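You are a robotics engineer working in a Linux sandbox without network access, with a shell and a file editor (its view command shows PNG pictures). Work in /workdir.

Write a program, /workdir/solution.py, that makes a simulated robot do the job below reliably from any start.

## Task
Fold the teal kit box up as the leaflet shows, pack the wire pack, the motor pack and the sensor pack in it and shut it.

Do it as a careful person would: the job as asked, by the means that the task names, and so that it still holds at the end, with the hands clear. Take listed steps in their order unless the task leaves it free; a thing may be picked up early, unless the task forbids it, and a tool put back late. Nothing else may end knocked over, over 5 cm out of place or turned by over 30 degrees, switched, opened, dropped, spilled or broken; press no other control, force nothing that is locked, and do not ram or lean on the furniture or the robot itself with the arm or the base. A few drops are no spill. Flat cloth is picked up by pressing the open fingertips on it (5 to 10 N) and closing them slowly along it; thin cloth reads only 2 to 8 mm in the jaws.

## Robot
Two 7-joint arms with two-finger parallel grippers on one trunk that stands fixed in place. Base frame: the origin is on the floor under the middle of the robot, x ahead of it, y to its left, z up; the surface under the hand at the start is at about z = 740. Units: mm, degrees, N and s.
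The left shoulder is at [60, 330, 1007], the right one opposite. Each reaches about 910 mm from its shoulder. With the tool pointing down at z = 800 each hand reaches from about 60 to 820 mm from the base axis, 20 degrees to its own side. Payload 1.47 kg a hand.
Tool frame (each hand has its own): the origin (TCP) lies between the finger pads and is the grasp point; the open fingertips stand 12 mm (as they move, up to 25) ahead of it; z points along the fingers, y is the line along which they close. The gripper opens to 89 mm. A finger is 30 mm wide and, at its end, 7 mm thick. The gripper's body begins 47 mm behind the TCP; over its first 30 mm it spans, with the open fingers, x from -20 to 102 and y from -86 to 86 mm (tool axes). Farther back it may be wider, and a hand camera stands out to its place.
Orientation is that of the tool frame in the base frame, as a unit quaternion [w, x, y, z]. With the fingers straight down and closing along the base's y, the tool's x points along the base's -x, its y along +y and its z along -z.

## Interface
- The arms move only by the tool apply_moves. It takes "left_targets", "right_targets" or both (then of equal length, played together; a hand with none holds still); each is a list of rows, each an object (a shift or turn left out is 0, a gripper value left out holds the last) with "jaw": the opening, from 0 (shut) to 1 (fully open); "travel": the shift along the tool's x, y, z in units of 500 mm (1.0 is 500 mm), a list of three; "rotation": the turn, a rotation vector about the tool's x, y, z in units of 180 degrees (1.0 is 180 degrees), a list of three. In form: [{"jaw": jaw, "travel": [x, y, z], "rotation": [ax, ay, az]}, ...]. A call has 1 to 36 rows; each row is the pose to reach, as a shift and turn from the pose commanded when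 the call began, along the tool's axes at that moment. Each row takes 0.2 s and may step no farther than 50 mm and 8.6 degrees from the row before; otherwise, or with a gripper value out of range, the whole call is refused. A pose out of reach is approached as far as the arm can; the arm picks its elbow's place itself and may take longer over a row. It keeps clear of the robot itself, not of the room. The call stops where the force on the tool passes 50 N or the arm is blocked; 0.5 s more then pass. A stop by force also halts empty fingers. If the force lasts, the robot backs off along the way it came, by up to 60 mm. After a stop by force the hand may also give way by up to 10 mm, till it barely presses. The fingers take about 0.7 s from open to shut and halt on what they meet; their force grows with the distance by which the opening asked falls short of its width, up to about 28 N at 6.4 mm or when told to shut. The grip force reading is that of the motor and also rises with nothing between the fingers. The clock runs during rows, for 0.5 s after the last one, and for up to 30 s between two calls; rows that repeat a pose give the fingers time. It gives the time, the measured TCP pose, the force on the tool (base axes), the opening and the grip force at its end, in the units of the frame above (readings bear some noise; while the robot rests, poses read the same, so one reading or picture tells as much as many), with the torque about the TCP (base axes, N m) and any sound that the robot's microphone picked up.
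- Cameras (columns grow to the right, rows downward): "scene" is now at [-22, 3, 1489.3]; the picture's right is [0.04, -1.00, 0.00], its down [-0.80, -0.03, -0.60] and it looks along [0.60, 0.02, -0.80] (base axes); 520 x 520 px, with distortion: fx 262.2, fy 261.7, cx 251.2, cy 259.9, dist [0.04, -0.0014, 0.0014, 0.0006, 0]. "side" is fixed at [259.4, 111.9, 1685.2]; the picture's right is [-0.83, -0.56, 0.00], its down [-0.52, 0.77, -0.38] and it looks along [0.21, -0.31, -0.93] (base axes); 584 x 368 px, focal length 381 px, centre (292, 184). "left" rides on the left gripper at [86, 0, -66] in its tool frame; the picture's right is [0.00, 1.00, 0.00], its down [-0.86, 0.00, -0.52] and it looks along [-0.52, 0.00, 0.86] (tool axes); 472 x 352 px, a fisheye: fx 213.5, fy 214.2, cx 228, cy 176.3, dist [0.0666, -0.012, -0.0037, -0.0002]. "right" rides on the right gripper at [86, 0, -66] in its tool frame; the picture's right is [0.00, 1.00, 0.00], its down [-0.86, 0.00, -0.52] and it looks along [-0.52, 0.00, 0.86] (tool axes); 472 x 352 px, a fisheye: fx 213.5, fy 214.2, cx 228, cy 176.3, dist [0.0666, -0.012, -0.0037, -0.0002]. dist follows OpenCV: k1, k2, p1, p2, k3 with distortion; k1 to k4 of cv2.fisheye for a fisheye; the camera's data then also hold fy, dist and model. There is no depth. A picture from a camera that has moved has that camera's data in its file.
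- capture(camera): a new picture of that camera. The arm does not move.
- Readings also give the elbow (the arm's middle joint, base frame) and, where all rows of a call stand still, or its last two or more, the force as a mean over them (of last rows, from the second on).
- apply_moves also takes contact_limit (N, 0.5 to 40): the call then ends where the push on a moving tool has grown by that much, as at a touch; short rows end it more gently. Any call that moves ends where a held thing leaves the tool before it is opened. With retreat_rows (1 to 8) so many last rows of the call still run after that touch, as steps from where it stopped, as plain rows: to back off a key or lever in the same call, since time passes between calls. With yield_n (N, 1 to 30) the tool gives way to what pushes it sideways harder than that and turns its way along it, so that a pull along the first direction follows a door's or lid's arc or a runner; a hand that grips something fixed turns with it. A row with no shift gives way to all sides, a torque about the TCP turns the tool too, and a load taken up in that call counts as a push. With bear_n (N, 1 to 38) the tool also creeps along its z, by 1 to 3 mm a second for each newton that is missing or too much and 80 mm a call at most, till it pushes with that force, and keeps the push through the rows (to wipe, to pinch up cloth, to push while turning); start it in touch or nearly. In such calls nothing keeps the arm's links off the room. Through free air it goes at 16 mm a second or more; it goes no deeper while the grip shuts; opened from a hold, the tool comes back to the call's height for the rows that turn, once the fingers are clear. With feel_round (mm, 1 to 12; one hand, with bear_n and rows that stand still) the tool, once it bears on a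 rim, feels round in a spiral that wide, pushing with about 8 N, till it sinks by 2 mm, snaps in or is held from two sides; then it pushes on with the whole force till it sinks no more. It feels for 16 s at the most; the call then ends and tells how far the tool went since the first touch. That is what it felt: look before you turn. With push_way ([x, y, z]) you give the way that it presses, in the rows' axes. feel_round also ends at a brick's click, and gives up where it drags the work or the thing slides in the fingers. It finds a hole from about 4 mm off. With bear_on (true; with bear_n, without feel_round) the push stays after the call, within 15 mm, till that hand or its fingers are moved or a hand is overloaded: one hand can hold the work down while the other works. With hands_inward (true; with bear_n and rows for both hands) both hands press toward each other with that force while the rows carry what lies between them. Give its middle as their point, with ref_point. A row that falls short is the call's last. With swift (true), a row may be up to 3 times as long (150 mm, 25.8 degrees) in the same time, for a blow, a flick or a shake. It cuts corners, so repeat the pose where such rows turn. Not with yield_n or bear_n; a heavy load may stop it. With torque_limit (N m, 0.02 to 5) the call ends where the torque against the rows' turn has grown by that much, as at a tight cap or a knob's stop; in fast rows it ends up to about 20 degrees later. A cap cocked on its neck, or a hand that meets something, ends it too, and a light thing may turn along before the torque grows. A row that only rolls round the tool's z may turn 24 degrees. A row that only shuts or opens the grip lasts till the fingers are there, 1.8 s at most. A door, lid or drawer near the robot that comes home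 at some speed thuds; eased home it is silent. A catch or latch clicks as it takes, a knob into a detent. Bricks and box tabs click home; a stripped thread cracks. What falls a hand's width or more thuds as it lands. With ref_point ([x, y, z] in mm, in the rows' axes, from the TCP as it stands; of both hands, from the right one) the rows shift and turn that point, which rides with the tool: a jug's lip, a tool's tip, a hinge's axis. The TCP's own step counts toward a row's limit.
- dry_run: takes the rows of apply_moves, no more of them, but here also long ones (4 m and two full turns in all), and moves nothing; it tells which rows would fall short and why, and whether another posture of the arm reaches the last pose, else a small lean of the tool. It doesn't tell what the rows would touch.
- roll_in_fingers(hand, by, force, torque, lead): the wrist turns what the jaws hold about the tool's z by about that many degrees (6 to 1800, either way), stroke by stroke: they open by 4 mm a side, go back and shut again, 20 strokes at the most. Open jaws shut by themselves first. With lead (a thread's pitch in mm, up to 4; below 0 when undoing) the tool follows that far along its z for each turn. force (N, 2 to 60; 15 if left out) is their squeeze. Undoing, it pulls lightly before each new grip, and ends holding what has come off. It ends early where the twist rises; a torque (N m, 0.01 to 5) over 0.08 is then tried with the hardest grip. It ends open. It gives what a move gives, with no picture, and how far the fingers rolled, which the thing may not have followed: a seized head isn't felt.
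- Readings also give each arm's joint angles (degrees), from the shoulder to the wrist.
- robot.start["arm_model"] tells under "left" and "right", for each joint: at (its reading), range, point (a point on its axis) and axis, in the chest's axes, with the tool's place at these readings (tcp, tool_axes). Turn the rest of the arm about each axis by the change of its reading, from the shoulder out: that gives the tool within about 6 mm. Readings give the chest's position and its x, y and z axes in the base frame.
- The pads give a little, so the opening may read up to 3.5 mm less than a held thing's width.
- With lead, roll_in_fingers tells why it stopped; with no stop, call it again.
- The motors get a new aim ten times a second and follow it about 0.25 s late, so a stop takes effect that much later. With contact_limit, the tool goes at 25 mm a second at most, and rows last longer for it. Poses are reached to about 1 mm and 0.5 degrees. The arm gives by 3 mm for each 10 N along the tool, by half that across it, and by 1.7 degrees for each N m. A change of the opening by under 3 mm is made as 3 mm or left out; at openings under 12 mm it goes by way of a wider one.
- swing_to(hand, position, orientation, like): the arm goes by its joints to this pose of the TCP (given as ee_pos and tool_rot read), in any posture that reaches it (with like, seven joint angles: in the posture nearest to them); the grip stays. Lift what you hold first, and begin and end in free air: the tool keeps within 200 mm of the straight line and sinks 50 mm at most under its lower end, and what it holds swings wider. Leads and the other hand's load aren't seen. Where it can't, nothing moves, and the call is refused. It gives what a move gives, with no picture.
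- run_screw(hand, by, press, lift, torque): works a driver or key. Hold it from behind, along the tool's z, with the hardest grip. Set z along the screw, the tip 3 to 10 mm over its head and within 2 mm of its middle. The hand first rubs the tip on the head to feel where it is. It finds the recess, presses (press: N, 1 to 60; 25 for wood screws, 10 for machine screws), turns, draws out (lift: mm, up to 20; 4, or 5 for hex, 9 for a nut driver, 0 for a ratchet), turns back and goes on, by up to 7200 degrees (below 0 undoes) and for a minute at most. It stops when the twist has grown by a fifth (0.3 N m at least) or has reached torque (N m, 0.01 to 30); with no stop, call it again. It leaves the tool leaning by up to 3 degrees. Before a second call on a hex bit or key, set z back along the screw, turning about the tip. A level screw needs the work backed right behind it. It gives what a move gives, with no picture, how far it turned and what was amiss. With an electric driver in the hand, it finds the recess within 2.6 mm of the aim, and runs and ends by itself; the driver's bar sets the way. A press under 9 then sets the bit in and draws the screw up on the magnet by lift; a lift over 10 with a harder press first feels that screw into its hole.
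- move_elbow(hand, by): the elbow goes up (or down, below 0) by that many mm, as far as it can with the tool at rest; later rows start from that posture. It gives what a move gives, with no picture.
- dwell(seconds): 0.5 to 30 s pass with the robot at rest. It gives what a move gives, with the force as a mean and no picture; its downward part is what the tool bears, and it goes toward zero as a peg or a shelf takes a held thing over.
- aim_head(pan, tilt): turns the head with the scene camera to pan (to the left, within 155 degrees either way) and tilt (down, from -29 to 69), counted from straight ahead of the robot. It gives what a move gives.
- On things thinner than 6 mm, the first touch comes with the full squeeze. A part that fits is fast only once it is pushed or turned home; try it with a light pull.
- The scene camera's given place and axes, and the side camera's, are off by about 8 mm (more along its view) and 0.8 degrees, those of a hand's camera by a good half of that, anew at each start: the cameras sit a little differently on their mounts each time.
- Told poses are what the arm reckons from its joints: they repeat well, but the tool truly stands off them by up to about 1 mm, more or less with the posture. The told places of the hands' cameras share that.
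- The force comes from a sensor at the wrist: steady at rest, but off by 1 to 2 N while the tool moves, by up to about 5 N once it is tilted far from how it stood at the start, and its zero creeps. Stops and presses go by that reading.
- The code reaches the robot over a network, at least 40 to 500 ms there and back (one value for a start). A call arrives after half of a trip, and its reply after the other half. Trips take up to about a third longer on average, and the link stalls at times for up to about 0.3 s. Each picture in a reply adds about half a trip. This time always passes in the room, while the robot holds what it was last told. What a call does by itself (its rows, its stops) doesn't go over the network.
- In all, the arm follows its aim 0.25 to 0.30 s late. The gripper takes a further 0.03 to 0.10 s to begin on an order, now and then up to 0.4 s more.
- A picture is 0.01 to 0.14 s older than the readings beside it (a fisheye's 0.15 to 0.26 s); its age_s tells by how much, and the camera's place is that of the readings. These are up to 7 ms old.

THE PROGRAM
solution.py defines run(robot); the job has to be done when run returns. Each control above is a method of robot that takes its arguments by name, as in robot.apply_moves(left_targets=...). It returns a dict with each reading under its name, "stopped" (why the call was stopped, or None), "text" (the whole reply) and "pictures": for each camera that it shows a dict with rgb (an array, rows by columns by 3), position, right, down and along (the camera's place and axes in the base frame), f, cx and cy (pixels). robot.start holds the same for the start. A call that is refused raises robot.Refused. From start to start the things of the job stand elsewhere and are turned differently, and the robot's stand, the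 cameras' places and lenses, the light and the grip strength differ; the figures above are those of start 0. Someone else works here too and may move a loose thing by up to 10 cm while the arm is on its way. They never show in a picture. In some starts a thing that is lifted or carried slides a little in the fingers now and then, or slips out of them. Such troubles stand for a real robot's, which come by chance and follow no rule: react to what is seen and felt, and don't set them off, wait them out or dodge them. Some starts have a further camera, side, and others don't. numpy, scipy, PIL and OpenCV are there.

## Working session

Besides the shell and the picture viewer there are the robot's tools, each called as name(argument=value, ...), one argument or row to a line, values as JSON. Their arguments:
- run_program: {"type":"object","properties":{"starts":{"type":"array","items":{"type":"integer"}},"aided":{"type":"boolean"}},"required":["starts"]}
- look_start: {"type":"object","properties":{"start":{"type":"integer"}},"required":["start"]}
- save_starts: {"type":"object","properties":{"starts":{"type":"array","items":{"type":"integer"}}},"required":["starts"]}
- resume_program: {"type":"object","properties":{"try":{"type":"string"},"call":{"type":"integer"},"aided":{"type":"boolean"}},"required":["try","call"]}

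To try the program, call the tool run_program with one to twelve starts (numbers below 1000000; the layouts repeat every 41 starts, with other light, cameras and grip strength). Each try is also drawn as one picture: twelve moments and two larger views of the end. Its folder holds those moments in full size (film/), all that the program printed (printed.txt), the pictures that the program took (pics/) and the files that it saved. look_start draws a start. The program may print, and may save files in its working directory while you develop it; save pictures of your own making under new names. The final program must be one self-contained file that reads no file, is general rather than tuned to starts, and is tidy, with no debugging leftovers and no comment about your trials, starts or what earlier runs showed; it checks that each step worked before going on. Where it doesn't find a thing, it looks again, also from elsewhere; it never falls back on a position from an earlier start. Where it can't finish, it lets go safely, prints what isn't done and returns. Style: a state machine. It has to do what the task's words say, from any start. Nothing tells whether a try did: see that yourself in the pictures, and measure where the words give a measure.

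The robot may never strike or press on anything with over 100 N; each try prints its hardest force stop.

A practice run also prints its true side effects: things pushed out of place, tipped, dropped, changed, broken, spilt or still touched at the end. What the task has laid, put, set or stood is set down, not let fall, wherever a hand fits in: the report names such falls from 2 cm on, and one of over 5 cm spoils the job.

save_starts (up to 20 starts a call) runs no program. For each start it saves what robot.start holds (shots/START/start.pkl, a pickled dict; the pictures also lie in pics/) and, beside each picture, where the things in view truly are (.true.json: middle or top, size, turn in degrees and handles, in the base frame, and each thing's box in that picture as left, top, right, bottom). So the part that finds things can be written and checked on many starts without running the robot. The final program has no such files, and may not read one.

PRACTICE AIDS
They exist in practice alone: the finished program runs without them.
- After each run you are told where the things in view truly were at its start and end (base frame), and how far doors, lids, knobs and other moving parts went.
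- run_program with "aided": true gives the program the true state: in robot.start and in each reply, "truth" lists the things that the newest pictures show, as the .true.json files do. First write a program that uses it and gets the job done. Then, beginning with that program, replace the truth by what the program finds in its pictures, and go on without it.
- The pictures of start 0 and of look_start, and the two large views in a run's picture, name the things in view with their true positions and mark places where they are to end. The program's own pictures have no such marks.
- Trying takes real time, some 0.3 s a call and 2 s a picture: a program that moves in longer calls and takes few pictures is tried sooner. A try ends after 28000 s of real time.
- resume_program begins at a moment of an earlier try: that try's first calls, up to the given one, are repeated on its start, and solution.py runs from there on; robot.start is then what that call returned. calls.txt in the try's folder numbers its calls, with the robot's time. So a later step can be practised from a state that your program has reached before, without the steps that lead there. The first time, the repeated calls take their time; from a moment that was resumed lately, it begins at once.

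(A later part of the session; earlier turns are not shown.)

run_program(
  starts=[1,13,19,21,27,32,34,36,2,16],
  aided=true,
)

```text
start 1: the program ran to its end; ended at 1206 s after 613 calls; force stops 0; side effects: none; picture: runs/042_start1/film.png
truly, at the start (base frame, mm): teal kit box middle [639.0, -108.0, 741.0], turned -166.0 degrees; wire pack middle [368.0, 58.0, 749.0], turned 1.0 degrees; teal kit box inside top [639.0, -109.0, 743.0], turned -166.0 degrees; motor pack middle [432.0, -7.0, 751.0], turned 42.0 degrees; sensor pack middle [522.0, 158.0, 749.0], turned 118.0 degrees; teal kit box right side middle [530.0, -135.0, 741.0], turned to -0.0 degrees (shut 90.0, open 0.0); teal kit box right back ear middle [553.0, -229.0, 741.0], turned to 0.0 degrees (shut 90.0, open 0.0); teal kit box right front ear middle [506.0, -40.0, 741.0], turned to -0.0 degrees (shut 90.0, open 0.0); ceiling light key middle [770.0, 275.0, 1100.0], slid to -0.0 (shut 0.0, open 2.0); teal kit box right lid wing middle [587.0, -319.0, 741.0], turned to 0.0 degrees (shut 90.0, open 0.0); teal kit box back wall middle [662.0, -202.0, 741.0], turned to -0.0 degrees (shut 90.0, open 0.0); teal kit box front wall middle [615.0, -13.0, 741.0], turned to -0.0 degrees (shut 90.0, open 0.0); teal kit box wall top middle [608.0, 15.0, 741.0], turned to -0.0 degrees (shut 90.0, open 0.0); teal kit box inner wall middle [601.0, 42.0, 741.0], turned to -0.0 degrees (shut 90.0, open 0.0); door lever middle [503.0, 589.0, 1021.0], turned to -0.0 degrees (shut 0.0, open 40.0); teal kit box lid middle [685.0, -291.0, 741.0], turned to -0.0 degrees (shut 90.0, open 0.0)
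truly, at the end (base frame, mm): teal kit box middle [487.0, 98.0, 741.0], turned -153.0 degrees; wire pack middle [447.0, 75.0, 752.0], turned 117.0 degrees; teal kit box inside top [488.0, 96.0, 743.0], turned -153.0 degrees; motor pack middle [488.0, 98.0, 754.0], turned 117.0 degrees; sensor pack middle [531.0, 120.0, 752.0], turned -62.0 degrees; teal kit box wall top middle [456.0, 159.0, 793.0], turned to 82.6 degrees (shut 90.0, open 0.0); teal kit box right front ear middle [405.0, 132.0, 767.0], turned to 89.6 degrees (shut 90.0, open 0.0); teal kit box inner wall middle [458.0, 155.0, 768.0], turned to 96.7 degrees (shut 90.0, open 0.0); teal kit box front wall middle [454.0, 161.0, 767.0], turned to 89.5 degrees (shut 90.0, open 0.0); teal kit box lid flap middle [460.0, 151.0, 767.0], turned to 85.5 degrees (shut 90.0, open 0.0); teal kit box lid middle [490.0, 91.0, 790.0], turned to 94.1 degrees (shut 90.0, open 0.0); teal kit box right lid wing middle [416.0, 56.0, 771.0], turned to 88.8 degrees (shut 90.0, open 0.0); teal kit box right side middle [410.0, 58.0, 767.0], turned to 89.6 degrees (shut 90.0, open 0.0); teal kit box left front ear middle [507.0, 185.0, 767.0], turned to 89.6 degrees (shut 90.0, open 0.0); teal kit box left lid wing middle [563.0, 131.0, 771.0], turned to 87.9 degrees (shut 90.0, open 0.0); teal kit box left side middle [564.0, 137.0, 767.0], turned to 89.6 degrees (shut 90.0, open 0.0)
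truly, parts that move: teal kit box right side turns from 90 (shut) to 0 (open) degrees: -0 at the start, -0 to 143.3 on the way, 89.6 at the end; teal kit box right back ear turns from 90 (shut) to 0 (open) degrees: 0 at the start, -19.9 to 144.1 on the way, 89.6 at the end; teal kit box right front ear turns from 90 (shut) to 0 (open) degrees: -0 at the start, -20 to 151.8 on the way, 89.6 at the end; ceiling light key slides from 0 (shut) to 2 (open) mm: -0 at the start, -0 to -0 on the way, -0 at the end; teal kit box right lid wing turns from 90 (shut) to 0 (open) degrees: 0 at the start, 0 to 149.3 on the way, 88.8 at the end; teal kit box back wall turns from 90 (shut) to 0 (open) degrees: -0 at the start, -5.3 to 90.5 on the way, 87.6 at the end; teal kit box front wall turns from 90 (shut) to 0 (open) degrees: -0 at the start, -0.1 to 90.7 on the way, 89.5 at the end; teal kit box wall top turns from 90 (shut) to 0 (open) degrees: -0 at the start, -0 to 143.2 on the way, 82.6 at the end
Setback in fold_sides: stopped in row 4 (right hand): the held thing left the tool; the commanded pose is now the measured one
Setback in pack: stopped in row 4 (left hand): the held thing left the tool; the commanded pose is now the measured one
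The box is folded, packed and shut.

start 13: the program ran to its end; ended at 1098 s after 528 calls; force stops 1, the hardest at 50 N; side effects: none; picture: runs/042_start13/film.png
truly, at the start (base frame, mm): teal kit box middle [350.0, -269.0, 741.0], turned 174.0 degrees; wire pack middle [269.0, -21.0, 749.0], turned 84.0 degrees; teal kit box inside top [349.0, -271.0, 743.0], turned 174.0 degrees; motor pack middle [563.0, 5.0, 751.0], turned -145.0 degrees; sensor pack middle [379.0, 66.0, 749.0], turned 74.0 degrees; teal kit box left side middle [461.0, -282.0, 741.0], turned to -0.0 degrees (shut 90.0, open 0.0); box leaflet middle [639.0, -297.0, 873.0], turned -93.0 degrees; teal kit box left back ear middle [450.0, -378.0, 741.0], turned to 0.0 degrees (shut 90.0, open 0.0); teal kit box back wall middle [339.0, -366.0, 741.0], turned to -0.0 degrees (shut 90.0, open 0.0); teal kit box left front ear middle [472.0, -185.0, 741.0], turned to -0.0 degrees (shut 90.0, open 0.0); teal kit box left lid wing middle [429.0, -472.0, 741.0], turned to 0.0 degrees (shut 90.0, open 0.0); teal kit box front wall middle [361.0, -173.0, 741.0], turned to -0.0 degrees (shut 90.0, open 0.0); teal kit box lid middle [328.0, -458.0, 741.0], turned to -0.0 degrees (shut 90.0, open 0.0); teal kit box wall top middle [364.0, -144.0, 741.0], turned to -0.0 degrees (shut 90.0, open 0.0); teal kit box right side middle [238.0, -257.0, 741.0], turned to -0.0 degrees (shut 90.0, open 0.0); teal kit box right back ear middle [228.0, -353.0, 741.0], turned to 0.0 degrees (shut 90.0, open 0.0)
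truly, at the end (base frame, mm): teal kit box middle [406.0, -84.0, 741.0], turned 179.0 degrees; wire pack middle [360.0, -86.0, 752.0], turned 89.0 degrees; teal kit box inside top [406.0, -86.0, 743.0], turned 179.0 degrees; motor pack middle [405.0, -84.0, 754.0], turned 89.0 degrees; sensor pack middle [455.0, -85.0, 752.0], turned -91.0 degrees; teal kit box wall top middle [408.0, -15.0, 793.0], turned to 83.8 degrees (shut 90.0, open 0.0); teal kit box inner wall middle [408.0, -19.0, 768.0], turned to 95.4 degrees (shut 90.0, open 0.0); teal kit box front wall middle [408.0, -12.0, 767.0], turned to 89.5 degrees (shut 90.0, open 0.0); teal kit box lid middle [406.0, -91.0, 790.0], turned to 94.6 degrees (shut 90.0, open 0.0); teal kit box lid flap middle [408.0, -24.0, 766.0], turned to 85.1 degrees (shut 90.0, open 0.0); teal kit box right front ear middle [350.0, -14.0, 767.0], turned to 89.6 degrees (shut 90.0, open 0.0); teal kit box left front ear middle [465.0, -17.0, 767.0], turned to 89.6 degrees (shut 90.0, open 0.0); teal kit box left lid wing middle [488.0, -91.0, 770.0], turned to 90.1 degrees (shut 90.0, open 0.0); teal kit box right lid wing middle [324.0, -87.0, 770.0], turned to 89.5 degrees (shut 90.0, open 0.0); teal kit box right side middle [320.0, -82.0, 767.0], turned to 89.7 degrees (shut 90.0, open 0.0); teal kit box left side middle [493.0, -86.0, 767.0], turned to 89.7 degrees (shut 90.0, open 0.0)
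truly, parts that move: teal kit box left side turns from 90 (shut) to 0 (open) degrees: -0 at the start, -0 to 144.9 on the way, 89.7 at the end; teal kit box left back ear turns from 90 (shut) to 0 (open) degrees: 0 at the start, -24.3 to 144.6 on the way, 89.7 at the end; teal kit box back wall turns from 90 (shut) to 0 (open) degrees: -0 at the start, -0.5 to 90.5 on the way, 87.7 at the end; teal kit box left front ear turns from 90 (shut) to 0 (open) degrees: -0 at the start, -24.3 to 143.9 on the way, 89.6 at the end; teal kit box left lid wing turns from 90 (shut) to 0 (open) degrees: 0 at the start, 0 to 152.8 on the way, 90.1 at the end; teal kit box front wall turns from 90 (shut) to 0 (open) degrees: -0 at the start, -0.1 to 92.2 on the way, 89.5 at the end; teal kit box lid turns from 90 (shut) to 0 (open) degrees: -0 at the start, -0.1 to 94.6 on the way, 94.6 at the end; teal kit box wall top turns from 90 (shut) to 0 (open) degrees: -0 at the start, -0 to 143.1 on the way, 83.8 at the end
Setback in fold_sides: the grip on the wire pack failed
Setback in lock_front: stopped in row 5 (left hand): the force on the tool passed its limit at 50 N (the readings are from after the stop); the commanded pose is now the measured one
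Setback in fold_wings: a hand can't get to its place
The box is folded, packed and shut.

start 19: the program ran to its end; ended at 953 s after 480 calls; force stops 0; side effects: none; picture: runs/042_start19/film.png
truly, at the start (base frame, mm): teal kit box middle [378.0, -149.0, 741.0], turned -178.0 degrees; wire pack middle [371.0, 103.0, 749.0], turned -121.0 degrees; teal kit box inside top [378.0, -150.0, 743.0], turned -178.0 degrees; motor pack middle [258.0, 87.0, 751.0], turned -88.0 degrees; sensor pack middle [516.0, 93.0, 749.0], turned -121.0 degrees; teal kit box back wall middle [380.0, -246.0, 741.0], turned to -0.0 degrees (shut 90.0, open 0.0); teal kit box left side middle [490.0, -146.0, 741.0], turned to -0.0 degrees (shut 90.0, open 0.0); teal kit box left back ear middle [492.0, -242.0, 741.0], turned to 0.0 degrees (shut 90.0, open 0.0); teal kit box front wall middle [375.0, -51.0, 741.0], turned to -0.0 degrees (shut 90.0, open 0.0); teal kit box lid middle [383.0, -338.0, 741.0], turned to -0.0 degrees (shut 90.0, open 0.0); teal kit box left front ear middle [487.0, -48.0, 741.0], turned to -0.0 degrees (shut 90.0, open 0.0); teal kit box left lid wing middle [484.0, -338.0, 741.0], turned to 0.0 degrees (shut 90.0, open 0.0); teal kit box right side middle [266.0, -152.0, 741.0], turned to -0.0 degrees (shut 90.0, open 0.0); teal kit box right back ear middle [268.0, -248.0, 741.0], turned to 0.0 degrees (shut 90.0, open 0.0); teal kit box wall top middle [374.0, -23.0, 741.0], turned to -0.0 degrees (shut 90.0, open 0.0); box leaflet middle [632.0, -381.0, 873.0], turned -94.0 degrees
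truly, at the end (base frame, mm): teal kit box middle [391.0, -98.0, 741.0], turned 180.0 degrees; wire pack middle [347.0, -101.0, 752.0], turned -91.0 degrees; teal kit box inside top [391.0, -99.0, 743.0], turned 180.0 degrees; motor pack middle [395.0, -98.0, 754.0], turned -90.0 degrees; sensor pack middle [442.0, -99.0, 752.0], turned -91.0 degrees; teal kit box wall top middle [391.0, -29.0, 793.0], turned to 86.4 degrees (shut 90.0, open 0.0); teal kit box inner wall middle [391.0, -32.0, 768.0], turned to 94.1 degrees (shut 90.0, open 0.0); teal kit box front wall middle [391.0, -26.0, 767.0], turned to 89.5 degrees (shut 90.0, open 0.0); teal kit box lid middle [391.0, -105.0, 790.0], turned to 94.8 degrees (shut 90.0, open 0.0); teal kit box lid flap middle [391.0, -37.0, 766.0], turned to 83.4 degrees (shut 90.0, open 0.0); teal kit box right front ear middle [334.0, -29.0, 767.0], turned to 89.6 degrees (shut 90.0, open 0.0); teal kit box left front ear middle [449.0, -29.0, 767.0], turned to 89.6 degrees (shut 90.0, open 0.0); teal kit box right lid wing middle [309.0, -102.0, 770.0], turned to 89.6 degrees (shut 90.0, open 0.0); teal kit box left lid wing middle [474.0, -103.0, 770.0], turned to 88.9 degrees (shut 90.0, open 0.0); teal kit box right side middle [305.0, -97.0, 767.0], turned to 89.7 degrees (shut 90.0, open 0.0); teal kit box left side middle [478.0, -98.0, 767.0], turned to 89.7 degrees (shut 90.0, open 0.0)
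truly, parts that move: teal kit box back wall turns from 90 (shut) to 0 (open) degrees: -0 at the start, -4.8 to 90.5 on the way, 87.7 at the end; teal kit box left side turns from 90 (shut) to 0 (open) degrees: -0 at the start, -0 to 143.2 on the way, 89.7 at the end; teal kit box left back ear turns from 90 (shut) to 0 (open) degrees: 0 at the start, -19.7 to 144.9 on the way, 89.6 at the end; teal kit box front wall turns from 90 (shut) to 0 (open) degrees: -0 at the start, -0.1 to 90.6 on the way, 89.5 at the end; teal kit box lid turns from 90 (shut) to 0 (open) degrees: -0 at the start, -0.1 to 94.8 on the way, 94.8 at the end; teal kit box left front ear turns from 90 (shut) to 0 (open) degrees: -0 at the start, -19.7 to 151.4 on the way, 89.6 at the end; teal kit box left lid wing turns from 90 (shut) to 0 (open) degrees: 0 at the start, 0 to 150.3 on the way, 88.9 at the end; teal kit box right side turns from 90 (shut) to 0 (open) degrees: -0 at the start, -0 to 143.1 on the way, 89.7 at the end
The box is folded, packed and shut.

start 21: the program ran to its end; ended at 1536 s after 688 calls; force stops 2, the hardest at 50 N; side effects: none; picture: runs/042_start21/film.png
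truly, at the start (base frame, mm): teal kit box middle [377.0, -262.0, 741.0], turned -157.0 degrees; wire pack middle [336.0, 66.0, 749.0], turned -146.0 degrees; teal kit box inside top [378.0, -264.0, 743.0], turned -157.0 degrees; motor pack middle [455.0, 6.0, 751.0], turned 161.0 degrees; sensor pack middle [631.0, 22.0, 749.0], turned -63.0 degrees; teal kit box back wall middle [415.0, -352.0, 741.0], turned to -0.0 degrees (shut 90.0, open 0.0); teal kit box left back ear middle [518.0, -308.0, 741.0], turned to 0.0 degrees (shut 90.0, open 0.0); teal kit box lid middle [450.0, -437.0, 741.0], turned to -0.0 degrees (shut 90.0, open 0.0); teal kit box right back ear middle [311.0, -394.0, 741.0], turned to 0.0 degrees (shut 90.0, open 0.0); teal kit box left side middle [481.0, -219.0, 741.0], turned to -0.0 degrees (shut 90.0, open 0.0); teal kit box left front ear middle [443.0, -129.0, 741.0], turned to -0.0 degrees (shut 90.0, open 0.0); teal kit box left lid wing middle [545.0, -401.0, 741.0], turned to 0.0 degrees (shut 90.0, open 0.0); teal kit box right side middle [274.0, -305.0, 741.0], turned to -0.0 degrees (shut 90.0, open 0.0); ceiling light key middle [789.0, -50.0, 1100.0], slid to -0.0 (shut 0.0, open 2.0); teal kit box right lid wing middle [358.0, -478.0, 741.0], turned to 0.0 degrees (shut 90.0, open 0.0); box leaflet middle [692.0, -347.0, 873.0], turned -90.0 degrees
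truly, at the end (base frame, mm): teal kit box middle [417.0, 81.0, 741.0], turned -178.0 degrees; wire pack middle [370.0, 75.0, 752.0], turned -88.0 degrees; teal kit box inside top [418.0, 79.0, 743.0], turned -178.0 degrees; motor pack middle [414.0, 80.0, 754.0], turned -88.0 degrees; sensor pack middle [466.0, 81.0, 752.0], turned -88.0 degrees; teal kit box lid flap middle [416.0, 139.0, 812.0], turned to 90.5 degrees (shut 90.0, open 0.0); teal kit box wall top middle [416.0, 150.0, 792.0], turned to 94.9 degrees (shut 90.0, open 0.0); teal kit box lid middle [418.0, 69.0, 812.0], turned to 76.6 degrees (shut 90.0, open 0.0); teal kit box front wall middle [415.0, 153.0, 767.0], turned to 89.4 degrees (shut 90.0, open 0.0); teal kit box inner wall middle [416.0, 146.0, 767.0], turned to 84.3 degrees (shut 90.0, open 0.0); teal kit box left front ear middle [473.0, 151.0, 767.0], turned to 89.6 degrees (shut 90.0, open 0.0); teal kit box right front ear middle [358.0, 148.0, 767.0], turned to 89.6 degrees (shut 90.0, open 0.0); teal kit box left lid wing middle [500.0, 80.0, 795.0], turned to 89.3 degrees (shut 90.0, open 0.0); teal kit box right lid wing middle [336.0, 76.0, 795.0], turned to 90.6 degrees (shut 90.0, open 0.0); teal kit box left side middle [504.0, 83.0, 767.0], turned to 89.8 degrees (shut 90.0, open 0.0); teal kit box right side middle [331.0, 79.0, 767.0], turned to 89.8 degrees (shut 90.0, open 0.0)
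truly, parts that move: teal kit box back wall turns from 90 (shut) to 0 (open) degrees: -0 at the start, -0.4 to 90.5 on the way, 85.8 at the end; teal kit box left back ear turns from 90 (shut) to 0 (open) degrees: 0 at the start, -57.2 to 143.7 on the way, 89.3 at the end; teal kit box lid turns from 90 (shut) to 0 (open) degrees: -0 at the start, -0.4 to 76.7 on the way, 76.6 at the end; teal kit box right back ear turns from 90 (shut) to 0 (open) degrees: 0 at the start, -21.6 to 143.6 on the way, 89.3 at the end; teal kit box left side turns from 90 (shut) to 0 (open) degrees: -0 at the start, -0 to 154.2 on the way, 89.8 at the end; teal kit box left front ear turns from 90 (shut) to 0 (open) degrees: -0 at the start, -57.2 to 147.1 on the way, 89.6 at the end; teal kit box left lid wing turns from 90 (shut) to 0 (open) degrees: 0 at the start, 0 to 150.9 on the way, 89.3 at the end; teal kit box right side turns from 90 (shut) to 0 (open) degrees: -0 at the start, -0 to 143.9 on the way, 89.8 at the end
Setback in fold_sides: stopped in row 12 (right hand): the force on the tool passed its limit at 50 N (the readings are from after the stop); the commanded pose is now the measured one
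Setback in lock_front: the inner wall's tabs didn't catch
Setback in shut_lid: the hand found no hold
Setback in shut_lid: stopped in row 24 (right hand): the force on the tool passed its limit at 50 N (the readings are from after the stop); the commanded pose is now the measured one
Setback in raise_lid: a finger landed on the wall
Setback in raise_lid: a finger landed on the wall
Setback in raise_lid: a finger landed on the wall
Setback in raise_lid: a finger landed on the wall
Setback in raise_lid: a finger landed on the wall
Setback in raise_lid: a finger landed on the wall
Not done: raise the back wall, shut the lid, see that it stays shut.

start 27: the program ran to its end; ended at 830 s after 373 calls; force stops 0; side effects: none; picture: runs/042_start27/film.png
truly, at the start (base frame, mm): teal kit box middle [493.0, -189.0, 741.0], turned 11.0 degrees; wire pack middle [570.0, 184.0, 749.0], turned 166.0 degrees; teal kit box inside top [493.0, -187.0, 743.0], turned 11.0 degrees; motor pack middle [427.0, 217.0, 751.0], turned -24.0 degrees; sensor pack middle [737.0, 186.0, 749.0], turned -125.0 degrees; teal kit box back wall middle [475.0, -93.0, 741.0], turned to -0.0 degrees (shut 90.0, open 0.0); teal kit box left back ear middle [365.0, -115.0, 741.0], turned to 0.0 degrees (shut 90.0, open 0.0); teal kit box left side middle [383.0, -210.0, 741.0], turned to -0.0 degrees (shut 90.0, open 0.0); teal kit box lid middle [457.0, -3.0, 741.0], turned to 0.0 degrees (shut 90.0, open 0.0); teal kit box left lid wing middle [357.0, -19.0, 741.0], turned to 0.0 degrees (shut 90.0, open 0.0); teal kit box lid flap middle [441.0, 83.0, 741.0], turned to 0.0 degrees (shut 90.0, open 0.0); teal kit box right back ear middle [585.0, -73.0, 741.0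], turned to 0.0 degrees (shut 90.0, open 0.0); teal kit box front wall middle [511.0, -284.0, 741.0], turned to -0.0 degrees (shut 90.0, open 0.0); teal kit box right side middle [603.0, -168.0, 741.0], turned to -0.0 degrees (shut 90.0, open 0.0); teal kit box left front ear middle [401.0, -305.0, 741.0], turned to -0.0 degrees (shut 90.0, open 0.0); teal kit box wall top middle [516.0, -313.0, 741.0], turned to -0.0 degrees (shut 90.0, open 0.0)
truly, at the end (base frame, mm): teal kit box middle [496.0, -110.0, 741.0], turned 180.0 degrees; wire pack middle [448.0, -108.0, 752.0], turned 90.0 degrees; teal kit box inside top [496.0, -112.0, 743.0], turned 180.0 degrees; motor pack middle [493.0, -110.0, 754.0], turned -90.0 degrees; sensor pack middle [801.0, 176.0, 749.0], turned -131.0 degrees; teal kit box wall top middle [496.0, -42.0, 793.0], turned to 81.9 degrees (shut 90.0, open 0.0); teal kit box inner wall middle [496.0, -45.0, 768.0], turned to 97.2 degrees (shut 90.0, open 0.0); teal kit box front wall middle [496.0, -38.0, 767.0], turned to 89.5 degrees (shut 90.0, open 0.0); teal kit box right front ear middle [438.0, -42.0, 768.0], turned to 89.6 degrees (shut 90.0, open 0.0); teal kit box left front ear middle [553.0, -42.0, 767.0], turned to 89.6 degrees (shut 90.0, open 0.0); teal kit box lid middle [495.0, -299.0, 742.0], turned to -0.0 degrees (shut 90.0, open 0.0); teal kit box right back ear middle [437.0, -183.0, 768.0], turned to 81.0 degrees (shut 90.0, open 0.0); teal kit box left back ear middle [554.0, -182.0, 767.0], turned to 81.7 degrees (shut 90.0, open 0.0); teal kit box left side middle [582.0, -110.0, 767.0], turned to 89.3 degrees (shut 90.0, open 0.0); teal kit box right side middle [409.0, -110.0, 767.0], turned to 88.9 degrees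 (shut 90.0, open 0.0); teal kit box back wall middle [495.0, -207.0, 742.0], turned to 0.0 degrees (shut 90.0, open 0.0)
truly, parts that move: teal kit box back wall turns from 90 (shut) to 0 (open) degrees: -0 at the start, -4.5 to 0.3 on the way, 0 at the end; teal kit box left back ear turns from 90 (shut) to 0 (open) degrees: 0 at the start, -23.6 to 145.2 on the way, 81.7 at the end; teal kit box left side turns from 90 (shut) to 0 (open) degrees: -0 at the start, -0 to 144.6 on the way, 89.3 at the end; teal kit box lid turns from 90 (shut) to 0 (open) degrees: 0 at the start, -0.2 to 3.4 on the way, -0 at the end; teal kit box left lid wing turns from 90 (shut) to 0 (open) degrees: 0 at the start, 0 to 0.1 on the way, 0.1 at the end; teal kit box lid flap turns from 90 (shut) to 0 (open) degrees: 0 at the start, 0 to 0.1 on the way, 0.1 at the end; teal kit box right back ear turns from 90 (shut) to 0 (open) degrees: 0 at the start, -21.8 to 143.6 on the way, 81 at the end; teal kit box front wall turns from 90 (shut) to 0 (open) degrees: -0 at the start, -0.1 to 90.5 on the way, 89.5 at the end
Setback in pack: the grip on the sensor pack failed
Setback in pack: a hand can't get to its place
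Setback in pack: a hand can't get to its place
Setback in pack: a hand can't get to its place
Setback in pack: a hand can't get to its place
Setback in pack: a hand can't get to its place
Setback in pack: a hand can't get to its place
Setback in pack: a hand can't get to its place
Not done: put the packs in, fold the lid's wings, fold the lid's flap, raise the back wall, shut the lid, see that it stays shut.

start 32: the program ran to its end; ended at 1120 s after 577 calls; force stops 1, the hardest at 62 N; side effects: none; picture: runs/042_start32/film.png
truly, at the start (base frame, mm): teal kit box middle [363.0, -243.0, 741.0], turned 169.0 degrees; wire pack middle [379.0, 101.0, 749.0], turned -172.0 degrees; teal kit box inside top [363.0, -245.0, 743.0], turned 169.0 degrees; motor pack middle [453.0, 16.0, 751.0], turned 74.0 degrees; sensor pack middle [554.0, -18.0, 749.0], turned -28.0 degrees; teal kit box left back ear middle [455.0, -360.0, 741.0], turned to 0.0 degrees (shut 90.0, open 0.0); teal kit box inner wall middle [393.0, -92.0, 741.0], turned to -0.0 degrees (shut 90.0, open 0.0); teal kit box back wall middle [345.0, -339.0, 741.0], turned to -0.0 degrees (shut 90.0, open 0.0); teal kit box left side middle [473.0, -265.0, 741.0], turned to -0.0 degrees (shut 90.0, open 0.0); teal kit box wall top middle [387.0, -120.0, 741.0], turned to -0.0 degrees (shut 90.0, open 0.0); teal kit box left lid wing middle [426.0, -452.0, 741.0], turned to 0.0 degrees (shut 90.0, open 0.0); teal kit box lid middle [327.0, -429.0, 741.0], turned to -0.0 degrees (shut 90.0, open 0.0); box leaflet middle [680.0, -388.0, 873.0], turned -95.0 degrees; teal kit box front wall middle [382.0, -148.0, 741.0], turned to -0.0 degrees (shut 90.0, open 0.0);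 teal kit box left front ear middle [492.0, -169.0, 741.0], turned to -0.0 degrees (shut 90.0, open 0.0); teal kit box right back ear middle [235.0, -317.0, 741.0], turned to 0.0 degrees (shut 90.0, open 0.0)
truly, at the end (base frame, mm): teal kit box middle [437.0, 43.0, 741.0], turned 178.0 degrees; wire pack middle [388.0, 40.0, 752.0], turned -93.0 degrees; teal kit box inside top [437.0, 42.0, 743.0], turned 178.0 degrees; motor pack middle [435.0, 39.0, 754.0], turned 86.0 degrees; sensor pack middle [488.0, 37.0, 752.0], turned -93.0 degrees; teal kit box lid flap middle [435.0, -12.0, 918.0], turned to 59.2 degrees (shut 90.0, open 0.0); teal kit box lid middle [433.0, -46.0, 846.0], turned to 51.0 degrees (shut 90.0, open 0.0); teal kit box wall top middle [440.0, 112.0, 793.0], turned to 86.3 degrees (shut 90.0, open 0.0); teal kit box left lid wing middle [516.0, -30.0, 845.0], turned to 89.7 degrees (shut 90.0, open 0.0); teal kit box front wall middle [440.0, 115.0, 767.0], turned to 89.4 degrees (shut 90.0, open 0.0); teal kit box inner wall middle [440.0, 108.0, 768.0], turned to 92.8 degrees (shut 90.0, open 0.0); teal kit box right front ear middle [383.0, 114.0, 767.0], turned to 89.6 degrees (shut 90.0, open 0.0); teal kit box right lid wing middle [352.0, -23.0, 845.0], turned to 89.3 degrees (shut 90.0, open 0.0); teal kit box left front ear middle [498.0, 109.0, 768.0], turned to 89.6 degrees (shut 90.0, open 0.0); teal kit box right side middle [350.0, 47.0, 767.0], turned to 89.1 degrees (shut 90.0, open 0.0); teal kit box left side middle [524.0, 40.0, 767.0], turned to 88.9 degrees (shut 90.0, open 0.0)
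truly, parts that move: teal kit box left back ear turns from 90 (shut) to 0 (open) degrees: 0 at the start, -19.6 to 145 on the way, 86.4 at the end; teal kit box inner wall turns from 90 (shut) to 0 (open) degrees: -0 at the start, -0 to 108.3 on the way, 92.8 at the end; teal kit box back wall turns from 90 (shut) to 0 (open) degrees: -0 at the start, -0.8 to 90.5 on the way, 51.3 at the end; teal kit box left side turns from 90 (shut) to 0 (open) degrees: -0 at the start, -0 to 143.2 on the way, 88.9 at the end; teal kit box wall top turns from 90 (shut) to 0 (open) degrees: -0 at the start, -0 to 143.4 on the way, 86.3 at the end; teal kit box left lid wing turns from 90 (shut) to 0 (open) degrees: 0 at the start, 0 to 151.6 on the way, 89.7 at the end; teal kit box lid turns from 90 (shut) to 0 (open) degrees: -0 at the start, -2.8 to 85.3 on the way, 51 at the end; teal kit box front wall turns from 90 (shut) to 0 (open) degrees: -0 at the start, -0.1 to 91.5 on the way, 89.4 at the end
Setback in fold_sides: stopped in row 4 (left hand): the held thing left the tool; the commanded pose is now the measured one
Setback in shut_lid: the hand found no hold
Setback in shut_lid: stopped in row 24 (right hand): the force on the tool passed its limit at 62 N (the readings are from after the stop); the commanded pose is now the measured one
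Setback in recover: the box isn't where it was
Setback in recover: the box isn't where it was
Setback in recover: the box isn't where it was
Setback in recover: the box isn't where it was
Setback in recover: the box isn't where it was
Setback in recover: the box isn't where it was
Setback in recover: the box isn't where it was
Setback in recover: the box isn't where it was
Not done: raise the back wall, shut the lid, see that it stays shut.

start 34: the program ran to its end; ended at 1339 s after 610 calls; force stops 4, the hardest at 60 N; side effects: none; picture: runs/042_start34/film.png
truly, at the start (base frame, mm): teal kit box middle [411.0, -163.0, 741.0], turned -179.0 degrees; wire pack middle [402.0, 91.0, 749.0], turned 172.0 degrees; teal kit box inside top [411.0, -164.0, 743.0], turned -179.0 degrees; motor pack middle [512.0, 66.0, 751.0], turned 158.0 degrees; sensor pack middle [593.0, -17.0, 749.0], turned -18.0 degrees; teal kit box back wall middle [412.0, -260.0, 741.0], turned to -0.0 degrees (shut 90.0, open 0.0); teal kit box right back ear middle [300.0, -261.0, 741.0], turned to 0.0 degrees (shut 90.0, open 0.0); teal kit box inner wall middle [409.0, -8.0, 741.0], turned to -0.0 degrees (shut 90.0, open 0.0); teal kit box lid middle [414.0, -352.0, 741.0], turned to -0.0 degrees (shut 90.0, open 0.0); teal kit box right side middle [299.0, -164.0, 741.0], turned to -0.0 degrees (shut 90.0, open 0.0); teal kit box left back ear middle [524.0, -258.0, 741.0], turned to 0.0 degrees (shut 90.0, open 0.0); teal kit box right lid wing middle [313.0, -356.0, 741.0], turned to 0.0 degrees (shut 90.0, open 0.0); teal kit box wall top middle [409.0, -36.0, 741.0], turned to -0.0 degrees (shut 90.0, open 0.0); teal kit box left side middle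 [523.0, -161.0, 741.0], turned to -0.0 degrees (shut 90.0, open 0.0); teal kit box left lid wing middle [515.0, -353.0, 741.0], turned to 0.0 degrees (shut 90.0, open 0.0); teal kit box front wall middle [410.0, -65.0, 741.0], turned to -0.0 degrees (shut 90.0, open 0.0)
truly, at the end (base frame, mm): teal kit box middle [429.0, 22.0, 741.0], turned 179.0 degrees; wire pack middle [380.0, 22.0, 752.0], turned 90.0 degrees; teal kit box inside top [429.0, 20.0, 743.0], turned 179.0 degrees; motor pack middle [424.0, 22.0, 754.0], turned 89.0 degrees; sensor pack middle [477.0, 21.0, 752.0], turned -91.0 degrees; teal kit box lid flap middle [427.0, -50.0, 919.0], turned to 67.7 degrees (shut 90.0, open 0.0); teal kit box left lid wing middle [511.0, -59.0, 849.0], turned to 85.7 degrees (shut 90.0, open 0.0); teal kit box lid middle [427.0, -76.0, 847.0], turned to 44.7 degrees (shut 90.0, open 0.0); teal kit box right lid wing middle [343.0, -55.0, 849.0], turned to 84.9 degrees (shut 90.0, open 0.0); teal kit box left side middle [516.0, 20.0, 767.0], turned to 89.1 degrees (shut 90.0, open 0.0); teal kit box left front ear middle [488.0, 89.0, 767.0], turned to 89.6 degrees (shut 90.0, open 0.0); teal kit box wall top middle [430.0, 90.0, 793.0], turned to 87.6 degrees (shut 90.0, open 0.0); teal kit box left back ear middle [486.0, -49.0, 767.0], turned to 86.5 degrees (shut 90.0, open 0.0); teal kit box inner wall middle [430.0, 86.0, 768.0], turned to 91.6 degrees (shut 90.0, open 0.0); teal kit box front wall middle [430.0, 93.0, 767.0], turned to 89.4 degrees (shut 90.0, open 0.0); teal kit box right back ear middle [369.0, -47.0, 767.0], turned to 86.5 degrees (shut 90.0, open 0.0)
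truly, parts that move: teal kit box back wall turns from 90 (shut) to 0 (open) degrees: -0 at the start, -0.6 to 90.5 on the way, 50.5 at the end; teal kit box right back ear turns from 90 (shut) to 0 (open) degrees: 0 at the start, -17.1 to 144.3 on the way, 86.5 at the end; teal kit box inner wall turns from 90 (shut) to 0 (open) degrees: -0 at the start, -1.4 to 110.4 on the way, 91.6 at the end; teal kit box lid turns from 90 (shut) to 0 (open) degrees: -0 at the start, -0.2 to 76.3 on the way, 44.7 at the end; teal kit box right side turns from 90 (shut) to 0 (open) degrees: -0 at the start, -0 to 142.2 on the way, 89.1 at the end; teal kit box left back ear turns from 90 (shut) to 0 (open) degrees: 0 at the start, -26.5 to 145.1 on the way, 86.5 at the end; teal kit box right lid wing turns from 90 (shut) to 0 (open) degrees: 0 at the start, 0 to 152.5 on the way, 84.9 at the end; teal kit box wall top turns from 90 (shut) to 0 (open) degrees: -0 at the start, -0 to 144.1 on the way, 87.6 at the end
Setback in fold_wings: a hand can't get to its place
Setback in shut_lid: stopped in row 24 (right hand): the force on the tool passed its limit at 60 N (the readings are from after the stop); the commanded pose is now the measured one
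Setback in recover: the box isn't where it was
Setback in shut_lid: stopped in row 24 (right hand): the force on the tool passed its limit at 59 N (the readings are from after the stop); the commanded pose is now the measured one
Setback in shut_lid: stopped in row 24 (right hand): the force on the tool passed its limit at 58 N (the readings are from after the stop); the commanded pose is now the measured one
Setback in shut_lid: stopped in row 24 (right hand): the force on the tool passed its limit at 55 N (the readings are from after the stop); the commanded pose is now the measured one
Setback in recover: the box isn't where it was
Setback in recover: the box isn't where it was
Setback in recover: the box isn't where it was
Setback in recover: the box isn't where it was
Setback in recover: the box isn't where it was
Not done: raise the back wall, shut the lid, see that it stays shut.

start 36: the program ran to its end; ended at 1141 s after 594 calls; force stops 0; side effects: none; picture: runs/042_start36/film.png
truly, at the start (base frame, mm): teal kit box middle [394.0, -201.0, 741.0], turned 165.0 degrees; wire pack middle [313.0, 67.0, 749.0], turned 87.0 degrees; teal kit box inside top [393.0, -203.0, 743.0], turned 165.0 degrees; motor pack middle [444.0, 60.0, 751.0], turned -28.0 degrees; sensor pack middle [547.0, 79.0, 749.0], turned -131.0 degrees; teal kit box back wall middle [368.0, -295.0, 741.0], turned to -0.0 degrees (shut 90.0, open 0.0); teal kit box inner wall middle [435.0, -52.0, 741.0], turned to -0.0 degrees (shut 90.0, open 0.0); teal kit box left side middle [502.0, -231.0, 741.0], turned to -0.0 degrees (shut 90.0, open 0.0); teal kit box left back ear middle [476.0, -324.0, 741.0], turned to 0.0 degrees (shut 90.0, open 0.0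); ceiling light key middle [789.0, -50.0, 1100.0], slid to -0.0 (shut 0.0, open 2.0); teal kit box right side middle [286.0, -172.0, 741.0], turned to -0.0 degrees (shut 90.0, open 0.0); teal kit box right back ear middle [260.0, -265.0, 741.0], turned to 0.0 degrees (shut 90.0, open 0.0); teal kit box wall top middle [427.0, -80.0, 741.0], turned to -0.0 degrees (shut 90.0, open 0.0); teal kit box front wall middle [419.0, -108.0, 741.0], turned to -0.0 degrees (shut 90.0, open 0.0); teal kit box lid middle [343.0, -384.0, 741.0], turned to -0.0 degrees (shut 90.0, open 0.0); teal kit box left lid wing middle [440.0, -414.0, 741.0], turned to 0.0 degrees (shut 90.0, open 0.0)
truly, at the end (base frame, mm): teal kit box middle [402.0, 13.0, 741.0], turned 180.0 degrees; wire pack middle [355.0, 14.0, 752.0], turned 90.0 degrees; teal kit box inside top [402.0, 12.0, 743.0], turned 180.0 degrees; motor pack middle [402.0, 13.0, 754.0], turned 90.0 degrees; sensor pack middle [453.0, 13.0, 752.0], turned -90.0 degrees; teal kit box wall top middle [402.0, 82.0, 793.0], turned to 84.4 degrees (shut 90.0, open 0.0); teal kit box inner wall middle [402.0, 78.0, 768.0], turned to 94.7 degrees (shut 90.0, open 0.0); teal kit box front wall middle [402.0, 85.0, 767.0], turned to 89.5 degrees (shut 90.0, open 0.0); teal kit box right front ear middle [345.0, 82.0, 767.0], turned to 89.6 degrees (shut 90.0, open 0.0); teal kit box left front ear middle [460.0, 82.0, 768.0], turned to 89.6 degrees (shut 90.0, open 0.0); teal kit box right lid wing middle [319.0, -179.0, 761.0], turned to 88.6 degrees (shut 90.0, open 0.0); teal kit box left lid wing middle [483.0, -179.0, 761.0], turned to 91.3 degrees (shut 90.0, open 0.0); teal kit box lid middle [402.0, -176.0, 741.0], turned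 to -0.0 degrees (shut 90.0, open 0.0); teal kit box right back ear middle [343.0, -60.0, 767.0], turned to 80.3 degrees (shut 90.0, open 0.0); teal kit box lid flap middle [401.0, -255.0, 758.0], turned to 52.5 degrees (shut 90.0, open 0.0); teal kit box left back ear middle [460.0, -58.0, 768.0], turned to 85.1 degrees (shut 90.0, open 0.0)
truly, parts that move: teal kit box back wall turns from 90 (shut) to 0 (open) degrees: -0 at the start, -3.7 to 0.3 on the way, 0 at the end; teal kit box inner wall turns from 90 (shut) to 0 (open) degrees: -0 at the start, -1.2 to 109.6 on the way, 94.7 at the end; teal kit box left side turns from 90 (shut) to 0 (open) degrees: -0 at the start, -0 to 144.4 on the way, 88.9 at the end; teal kit box left back ear turns from 90 (shut) to 0 (open) degrees: 0 at the start, -22.9 to 151.3 on the way, 85.1 at the end; ceiling light key slides from 0 (shut) to 2 (open) mm: -0 at the start, -0 to -0 on the way, -0 at the end; teal kit box right side turns from 90 (shut) to 0 (open) degrees: -0 at the start, -0 to 143.2 on the way, 89.2 at the end; teal kit box right back ear turns from 90 (shut) to 0 (open) degrees: 0 at the start, -19.6 to 143.8 on the way, 80.3 at the end; teal kit box wall top turns from 90 (shut) to 0 (open) degrees: -0 at the start, -0 to 144.6 on the way, 84.4 at the end
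Setback in fold_sides: the grip on the sensor pack failed
Setback in fold_flap: the box has moved
Setback in fold_flap: the box has moved
Setback in fold_flap: the box has moved
Setback in fold_flap: the box has moved
Setback in fold_flap: the box has moved
Setback in fold_flap: the box has moved
Setback in fold_flap: the box has moved
Setback in fold_flap: the box has moved
Setback in fold_flap: the box has moved
Not done: fold the lid's flap, raise the back wall, shut the lid, see that it stays shut.

start 2: the program ran to its end; ended at 1045 s after 468 calls; force stops 0; side effects: none; picture: runs/042_start2/film.png
truly, at the start (base frame, mm): teal kit box middle [331.0, -97.0, 741.0], turned -163.0 degrees; wire pack middle [266.0, 158.0, 749.0], turned 21.0 degrees; teal kit box inside top [331.0, -99.0, 743.0], turned -163.0 degrees; motor pack middle [573.0, 42.0, 751.0], turned 166.0 degrees; sensor pack middle [413.0, 171.0, 749.0], turned 136.0 degrees; teal kit box left back ear middle [466.0, -157.0, 741.0], turned to 0.0 degrees (shut 90.0, open 0.0); box leaflet middle [639.0, -251.0, 873.0], turned -89.0 degrees; teal kit box back wall middle [359.0, -190.0, 741.0], turned to -0.0 degrees (shut 90.0, open 0.0); teal kit box left side middle [438.0, -65.0, 741.0], turned to -0.0 degrees (shut 90.0, open 0.0); teal kit box left lid wing middle [484.0, -252.0, 741.0], turned to 0.0 degrees (shut 90.0, open 0.0); teal kit box lid middle [386.0, -278.0, 741.0], turned to -0.0 degrees (shut 90.0, open 0.0); teal kit box left front ear middle [410.0, 28.0, 741.0], turned to -0.0 degrees (shut 90.0, open 0.0); teal kit box right back ear middle [252.0, -223.0, 741.0], turned to 0.0 degrees (shut 90.0, open 0.0); teal kit box front wall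 middle [303.0, -4.0, 741.0], turned to -0.0 degrees (shut 90.0, open 0.0); teal kit box lid flap middle [412.0, -362.0, 741.0], turned to 0.0 degrees (shut 90.0, open 0.0); teal kit box right side middle [224.0, -130.0, 741.0], turned to -0.0 degrees (shut 90.0, open 0.0)
truly, at the end (base frame, mm): teal kit box middle [399.0, -78.0, 741.0], turned 179.0 degrees; wire pack middle [352.0, -78.0, 752.0], turned 89.0 degrees; teal kit box inside top [399.0, -80.0, 743.0], turned 179.0 degrees; motor pack middle [398.0, -78.0, 754.0], turned 89.0 degrees; sensor pack middle [450.0, -79.0, 752.0], turned -91.0 degrees; teal kit box wall top middle [401.0, -10.0, 793.0], turned to 83.6 degrees (shut 90.0, open 0.0); teal kit box inner wall middle [400.0, -14.0, 768.0], turned to 95.6 degrees (shut 90.0, open 0.0); teal kit box front wall middle [401.0, -7.0, 767.0], turned to 89.5 degrees (shut 90.0, open 0.0); teal kit box lid middle [399.0, -85.0, 790.0], turned to 94.4 degrees (shut 90.0, open 0.0); teal kit box lid flap middle [400.0, -18.0, 767.0], turned to 85.2 degrees (shut 90.0, open 0.0); teal kit box right front ear middle [343.0, -9.0, 767.0], turned to 89.6 degrees (shut 90.0, open 0.0); teal kit box left front ear middle [458.0, -11.0, 767.0], turned to 89.6 degrees (shut 90.0, open 0.0); teal kit box right lid wing middle [317.0, -81.0, 771.0], turned to 89.6 degrees (shut 90.0, open 0.0); teal kit box left lid wing middle [481.0, -85.0, 771.0], turned to 90.6 degrees (shut 90.0, open 0.0); teal kit box right side middle [312.0, -77.0, 767.0], turned to 89.6 degrees (shut 90.0, open 0.0); teal kit box left side middle [486.0, -80.0, 767.0], turned to 89.6 degrees (shut 90.0, open 0.0)
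truly, parts that move: teal kit box left back ear turns from 90 (shut) to 0 (open) degrees: 0 at the start, -24.2 to 145.4 on the way, 89.7 at the end; teal kit box back wall turns from 90 (shut) to 0 (open) degrees: -0 at the start, -4 to 90.5 on the way, 87.7 at the end; teal kit box left side turns from 90 (shut) to 0 (open) degrees: -0 at the start, -0 to 144.9 on the way, 89.6 at the end; teal kit box left lid wing turns from 90 (shut) to 0 (open) degrees: 0 at the start, 0 to 153.5 on the way, 90.6 at the end; teal kit box lid turns from 90 (shut) to 0 (open) degrees: -0 at the start, -0.2 to 94.4 on the way, 94.4 at the end; teal kit box left front ear turns from 90 (shut) to 0 (open) degrees: -0 at the start, -24.3 to 151.2 on the way, 89.6 at the end; teal kit box right back ear turns from 90 (shut) to 0 (open) degrees: 0 at the start, -18 to 144.2 on the way, 89.7 at the end; teal kit box front wall turns from 90 (shut) to 0 (open) degrees: -0 at the start, -0.1 to 90.5 on the way, 89.5 at the end
The box is folded, packed and shut.

start 16: the program ran to its end; ended at 958 s after 482 calls; force stops 0; side effects: none; picture: runs/042_start16/film.png
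truly, at the start (base frame, mm): teal kit box middle [344.0, -105.0, 741.0], turned -157.0 degrees; wire pack middle [380.0, 196.0, 749.0], turned 171.0 degrees; teal kit box inside top [345.0, -106.0, 743.0], turned -157.0 degrees; motor pack middle [292.0, 154.0, 751.0], turned 106.0 degrees; sensor pack middle [556.0, 69.0, 749.0], turned 85.0 degrees; teal kit box left front ear middle [410.0, 29.0, 741.0], turned to -0.0 degrees (shut 90.0, open 0.0); teal kit box inner wall middle [284.0, 38.0, 741.0], turned to 0.0 degrees (shut 90.0, open 0.0); teal kit box left side middle [448.0, -61.0, 741.0], turned to 0.0 degrees (shut 90.0, open 0.0); teal kit box wall top middle [295.0, 12.0, 741.0], turned to 0.0 degrees (shut 90.0, open 0.0); teal kit box back wall middle [382.0, -194.0, 742.0], turned to 0.0 degrees (shut 90.0, open 0.0); teal kit box front wall middle [306.0, -15.0, 741.0], turned to -0.0 degrees (shut 90.0, open 0.0); teal kit box left back ear middle [485.0, -150.0, 742.0], turned to 0.0 degrees (shut 90.0, open 0.0); ceiling light key middle [739.0, 50.0, 1100.0], slid to -0.0 (shut 0.0, open 2.0); teal kit box right side middle [241.0, -148.0, 741.0], turned to 0.0 degrees (shut 90.0, open 0.0); teal kit box right back ear middle [279.0, -237.0, 742.0], turned to 0.0 degrees (shut 90.0, open 0.0); teal kit box right front ear middle [203.0, -58.0, 741.0], turned to 0.0 degrees (shut 90.0, open 0.0)
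truly, at the end (base frame, mm): teal kit box middle [422.0, -16.0, 741.0], turned 179.0 degrees; wire pack middle [377.0, -16.0, 752.0], turned 90.0 degrees; teal kit box inside top [422.0, -18.0, 743.0], turned 179.0 degrees; motor pack middle [422.0, -16.0, 754.0], turned 89.0 degrees; sensor pack middle [473.0, -16.0, 752.0], turned 89.0 degrees; teal kit box wall top middle [423.0, 53.0, 793.0], turned to 83.6 degrees (shut 90.0, open 0.0); teal kit box inner wall middle [423.0, 49.0, 768.0], turned to 95.6 degrees (shut 90.0, open 0.0); teal kit box front wall middle [423.0, 56.0, 767.0], turned to 89.5 degrees (shut 90.0, open 0.0); teal kit box lid middle [422.0, -23.0, 790.0], turned to 94.6 degrees (shut 90.0, open 0.0); teal kit box lid flap middle [423.0, 44.0, 766.0], turned to 85.1 degrees (shut 90.0, open 0.0); teal kit box right front ear middle [366.0, 53.0, 767.0], turned to 89.6 degrees (shut 90.0, open 0.0); teal kit box left front ear middle [480.0, 52.0, 767.0], turned to 89.6 degrees (shut 90.0, open 0.0); teal kit box right lid wing middle [340.0, -20.0, 770.0], turned to 89.3 degrees (shut 90.0, open 0.0); teal kit box left lid wing middle [504.0, -22.0, 770.0], turned to 89.4 degrees (shut 90.0, open 0.0); teal kit box right side middle [336.0, -15.0, 767.0], turned to 89.7 degrees (shut 90.0, open 0.0); teal kit box left side middle [509.0, -17.0, 767.0], turned to 89.7 degrees (shut 90.0, open 0.0)
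truly, parts that move: teal kit box left front ear turns from 90 (shut) to 0 (open) degrees: -0 at the start, -21.1 to 145.1 on the way, 89.6 at the end; teal kit box inner wall turns from 90 (shut) to 0 (open) degrees: 0 at the start, -0.1 to 107.9 on the way, 95.6 at the end; teal kit box left side turns from 90 (shut) to 0 (open) degrees: 0 at the start, 0 to 143.7 on the way, 89.7 at the end; teal kit box wall top turns from 90 (shut) to 0 (open) degrees: 0 at the start, 0 to 141.4 on the way, 83.6 at the end; teal kit box back wall turns from 90 (shut) to 0 (open) degrees: 0 at the start, -1.3 to 90.5 on the way, 87.7 at the end; teal kit box front wall turns from 90 (shut) to 0 (open) degrees: -0 at the start, -0.1 to 91 on the way, 89.5 at the end; teal kit box left back ear turns from 90 (shut) to 0 (open) degrees: 0 at the start, -21.1 to 151 on the way, 89.7 at the end; ceiling light key slides from 0 (shut) to 2 (open) mm: -0 at the start, -0 to -0 on the way, -0 at the end
Setback in pack: a finger landed on the motor pack
The box is folded, packed and shut.
```

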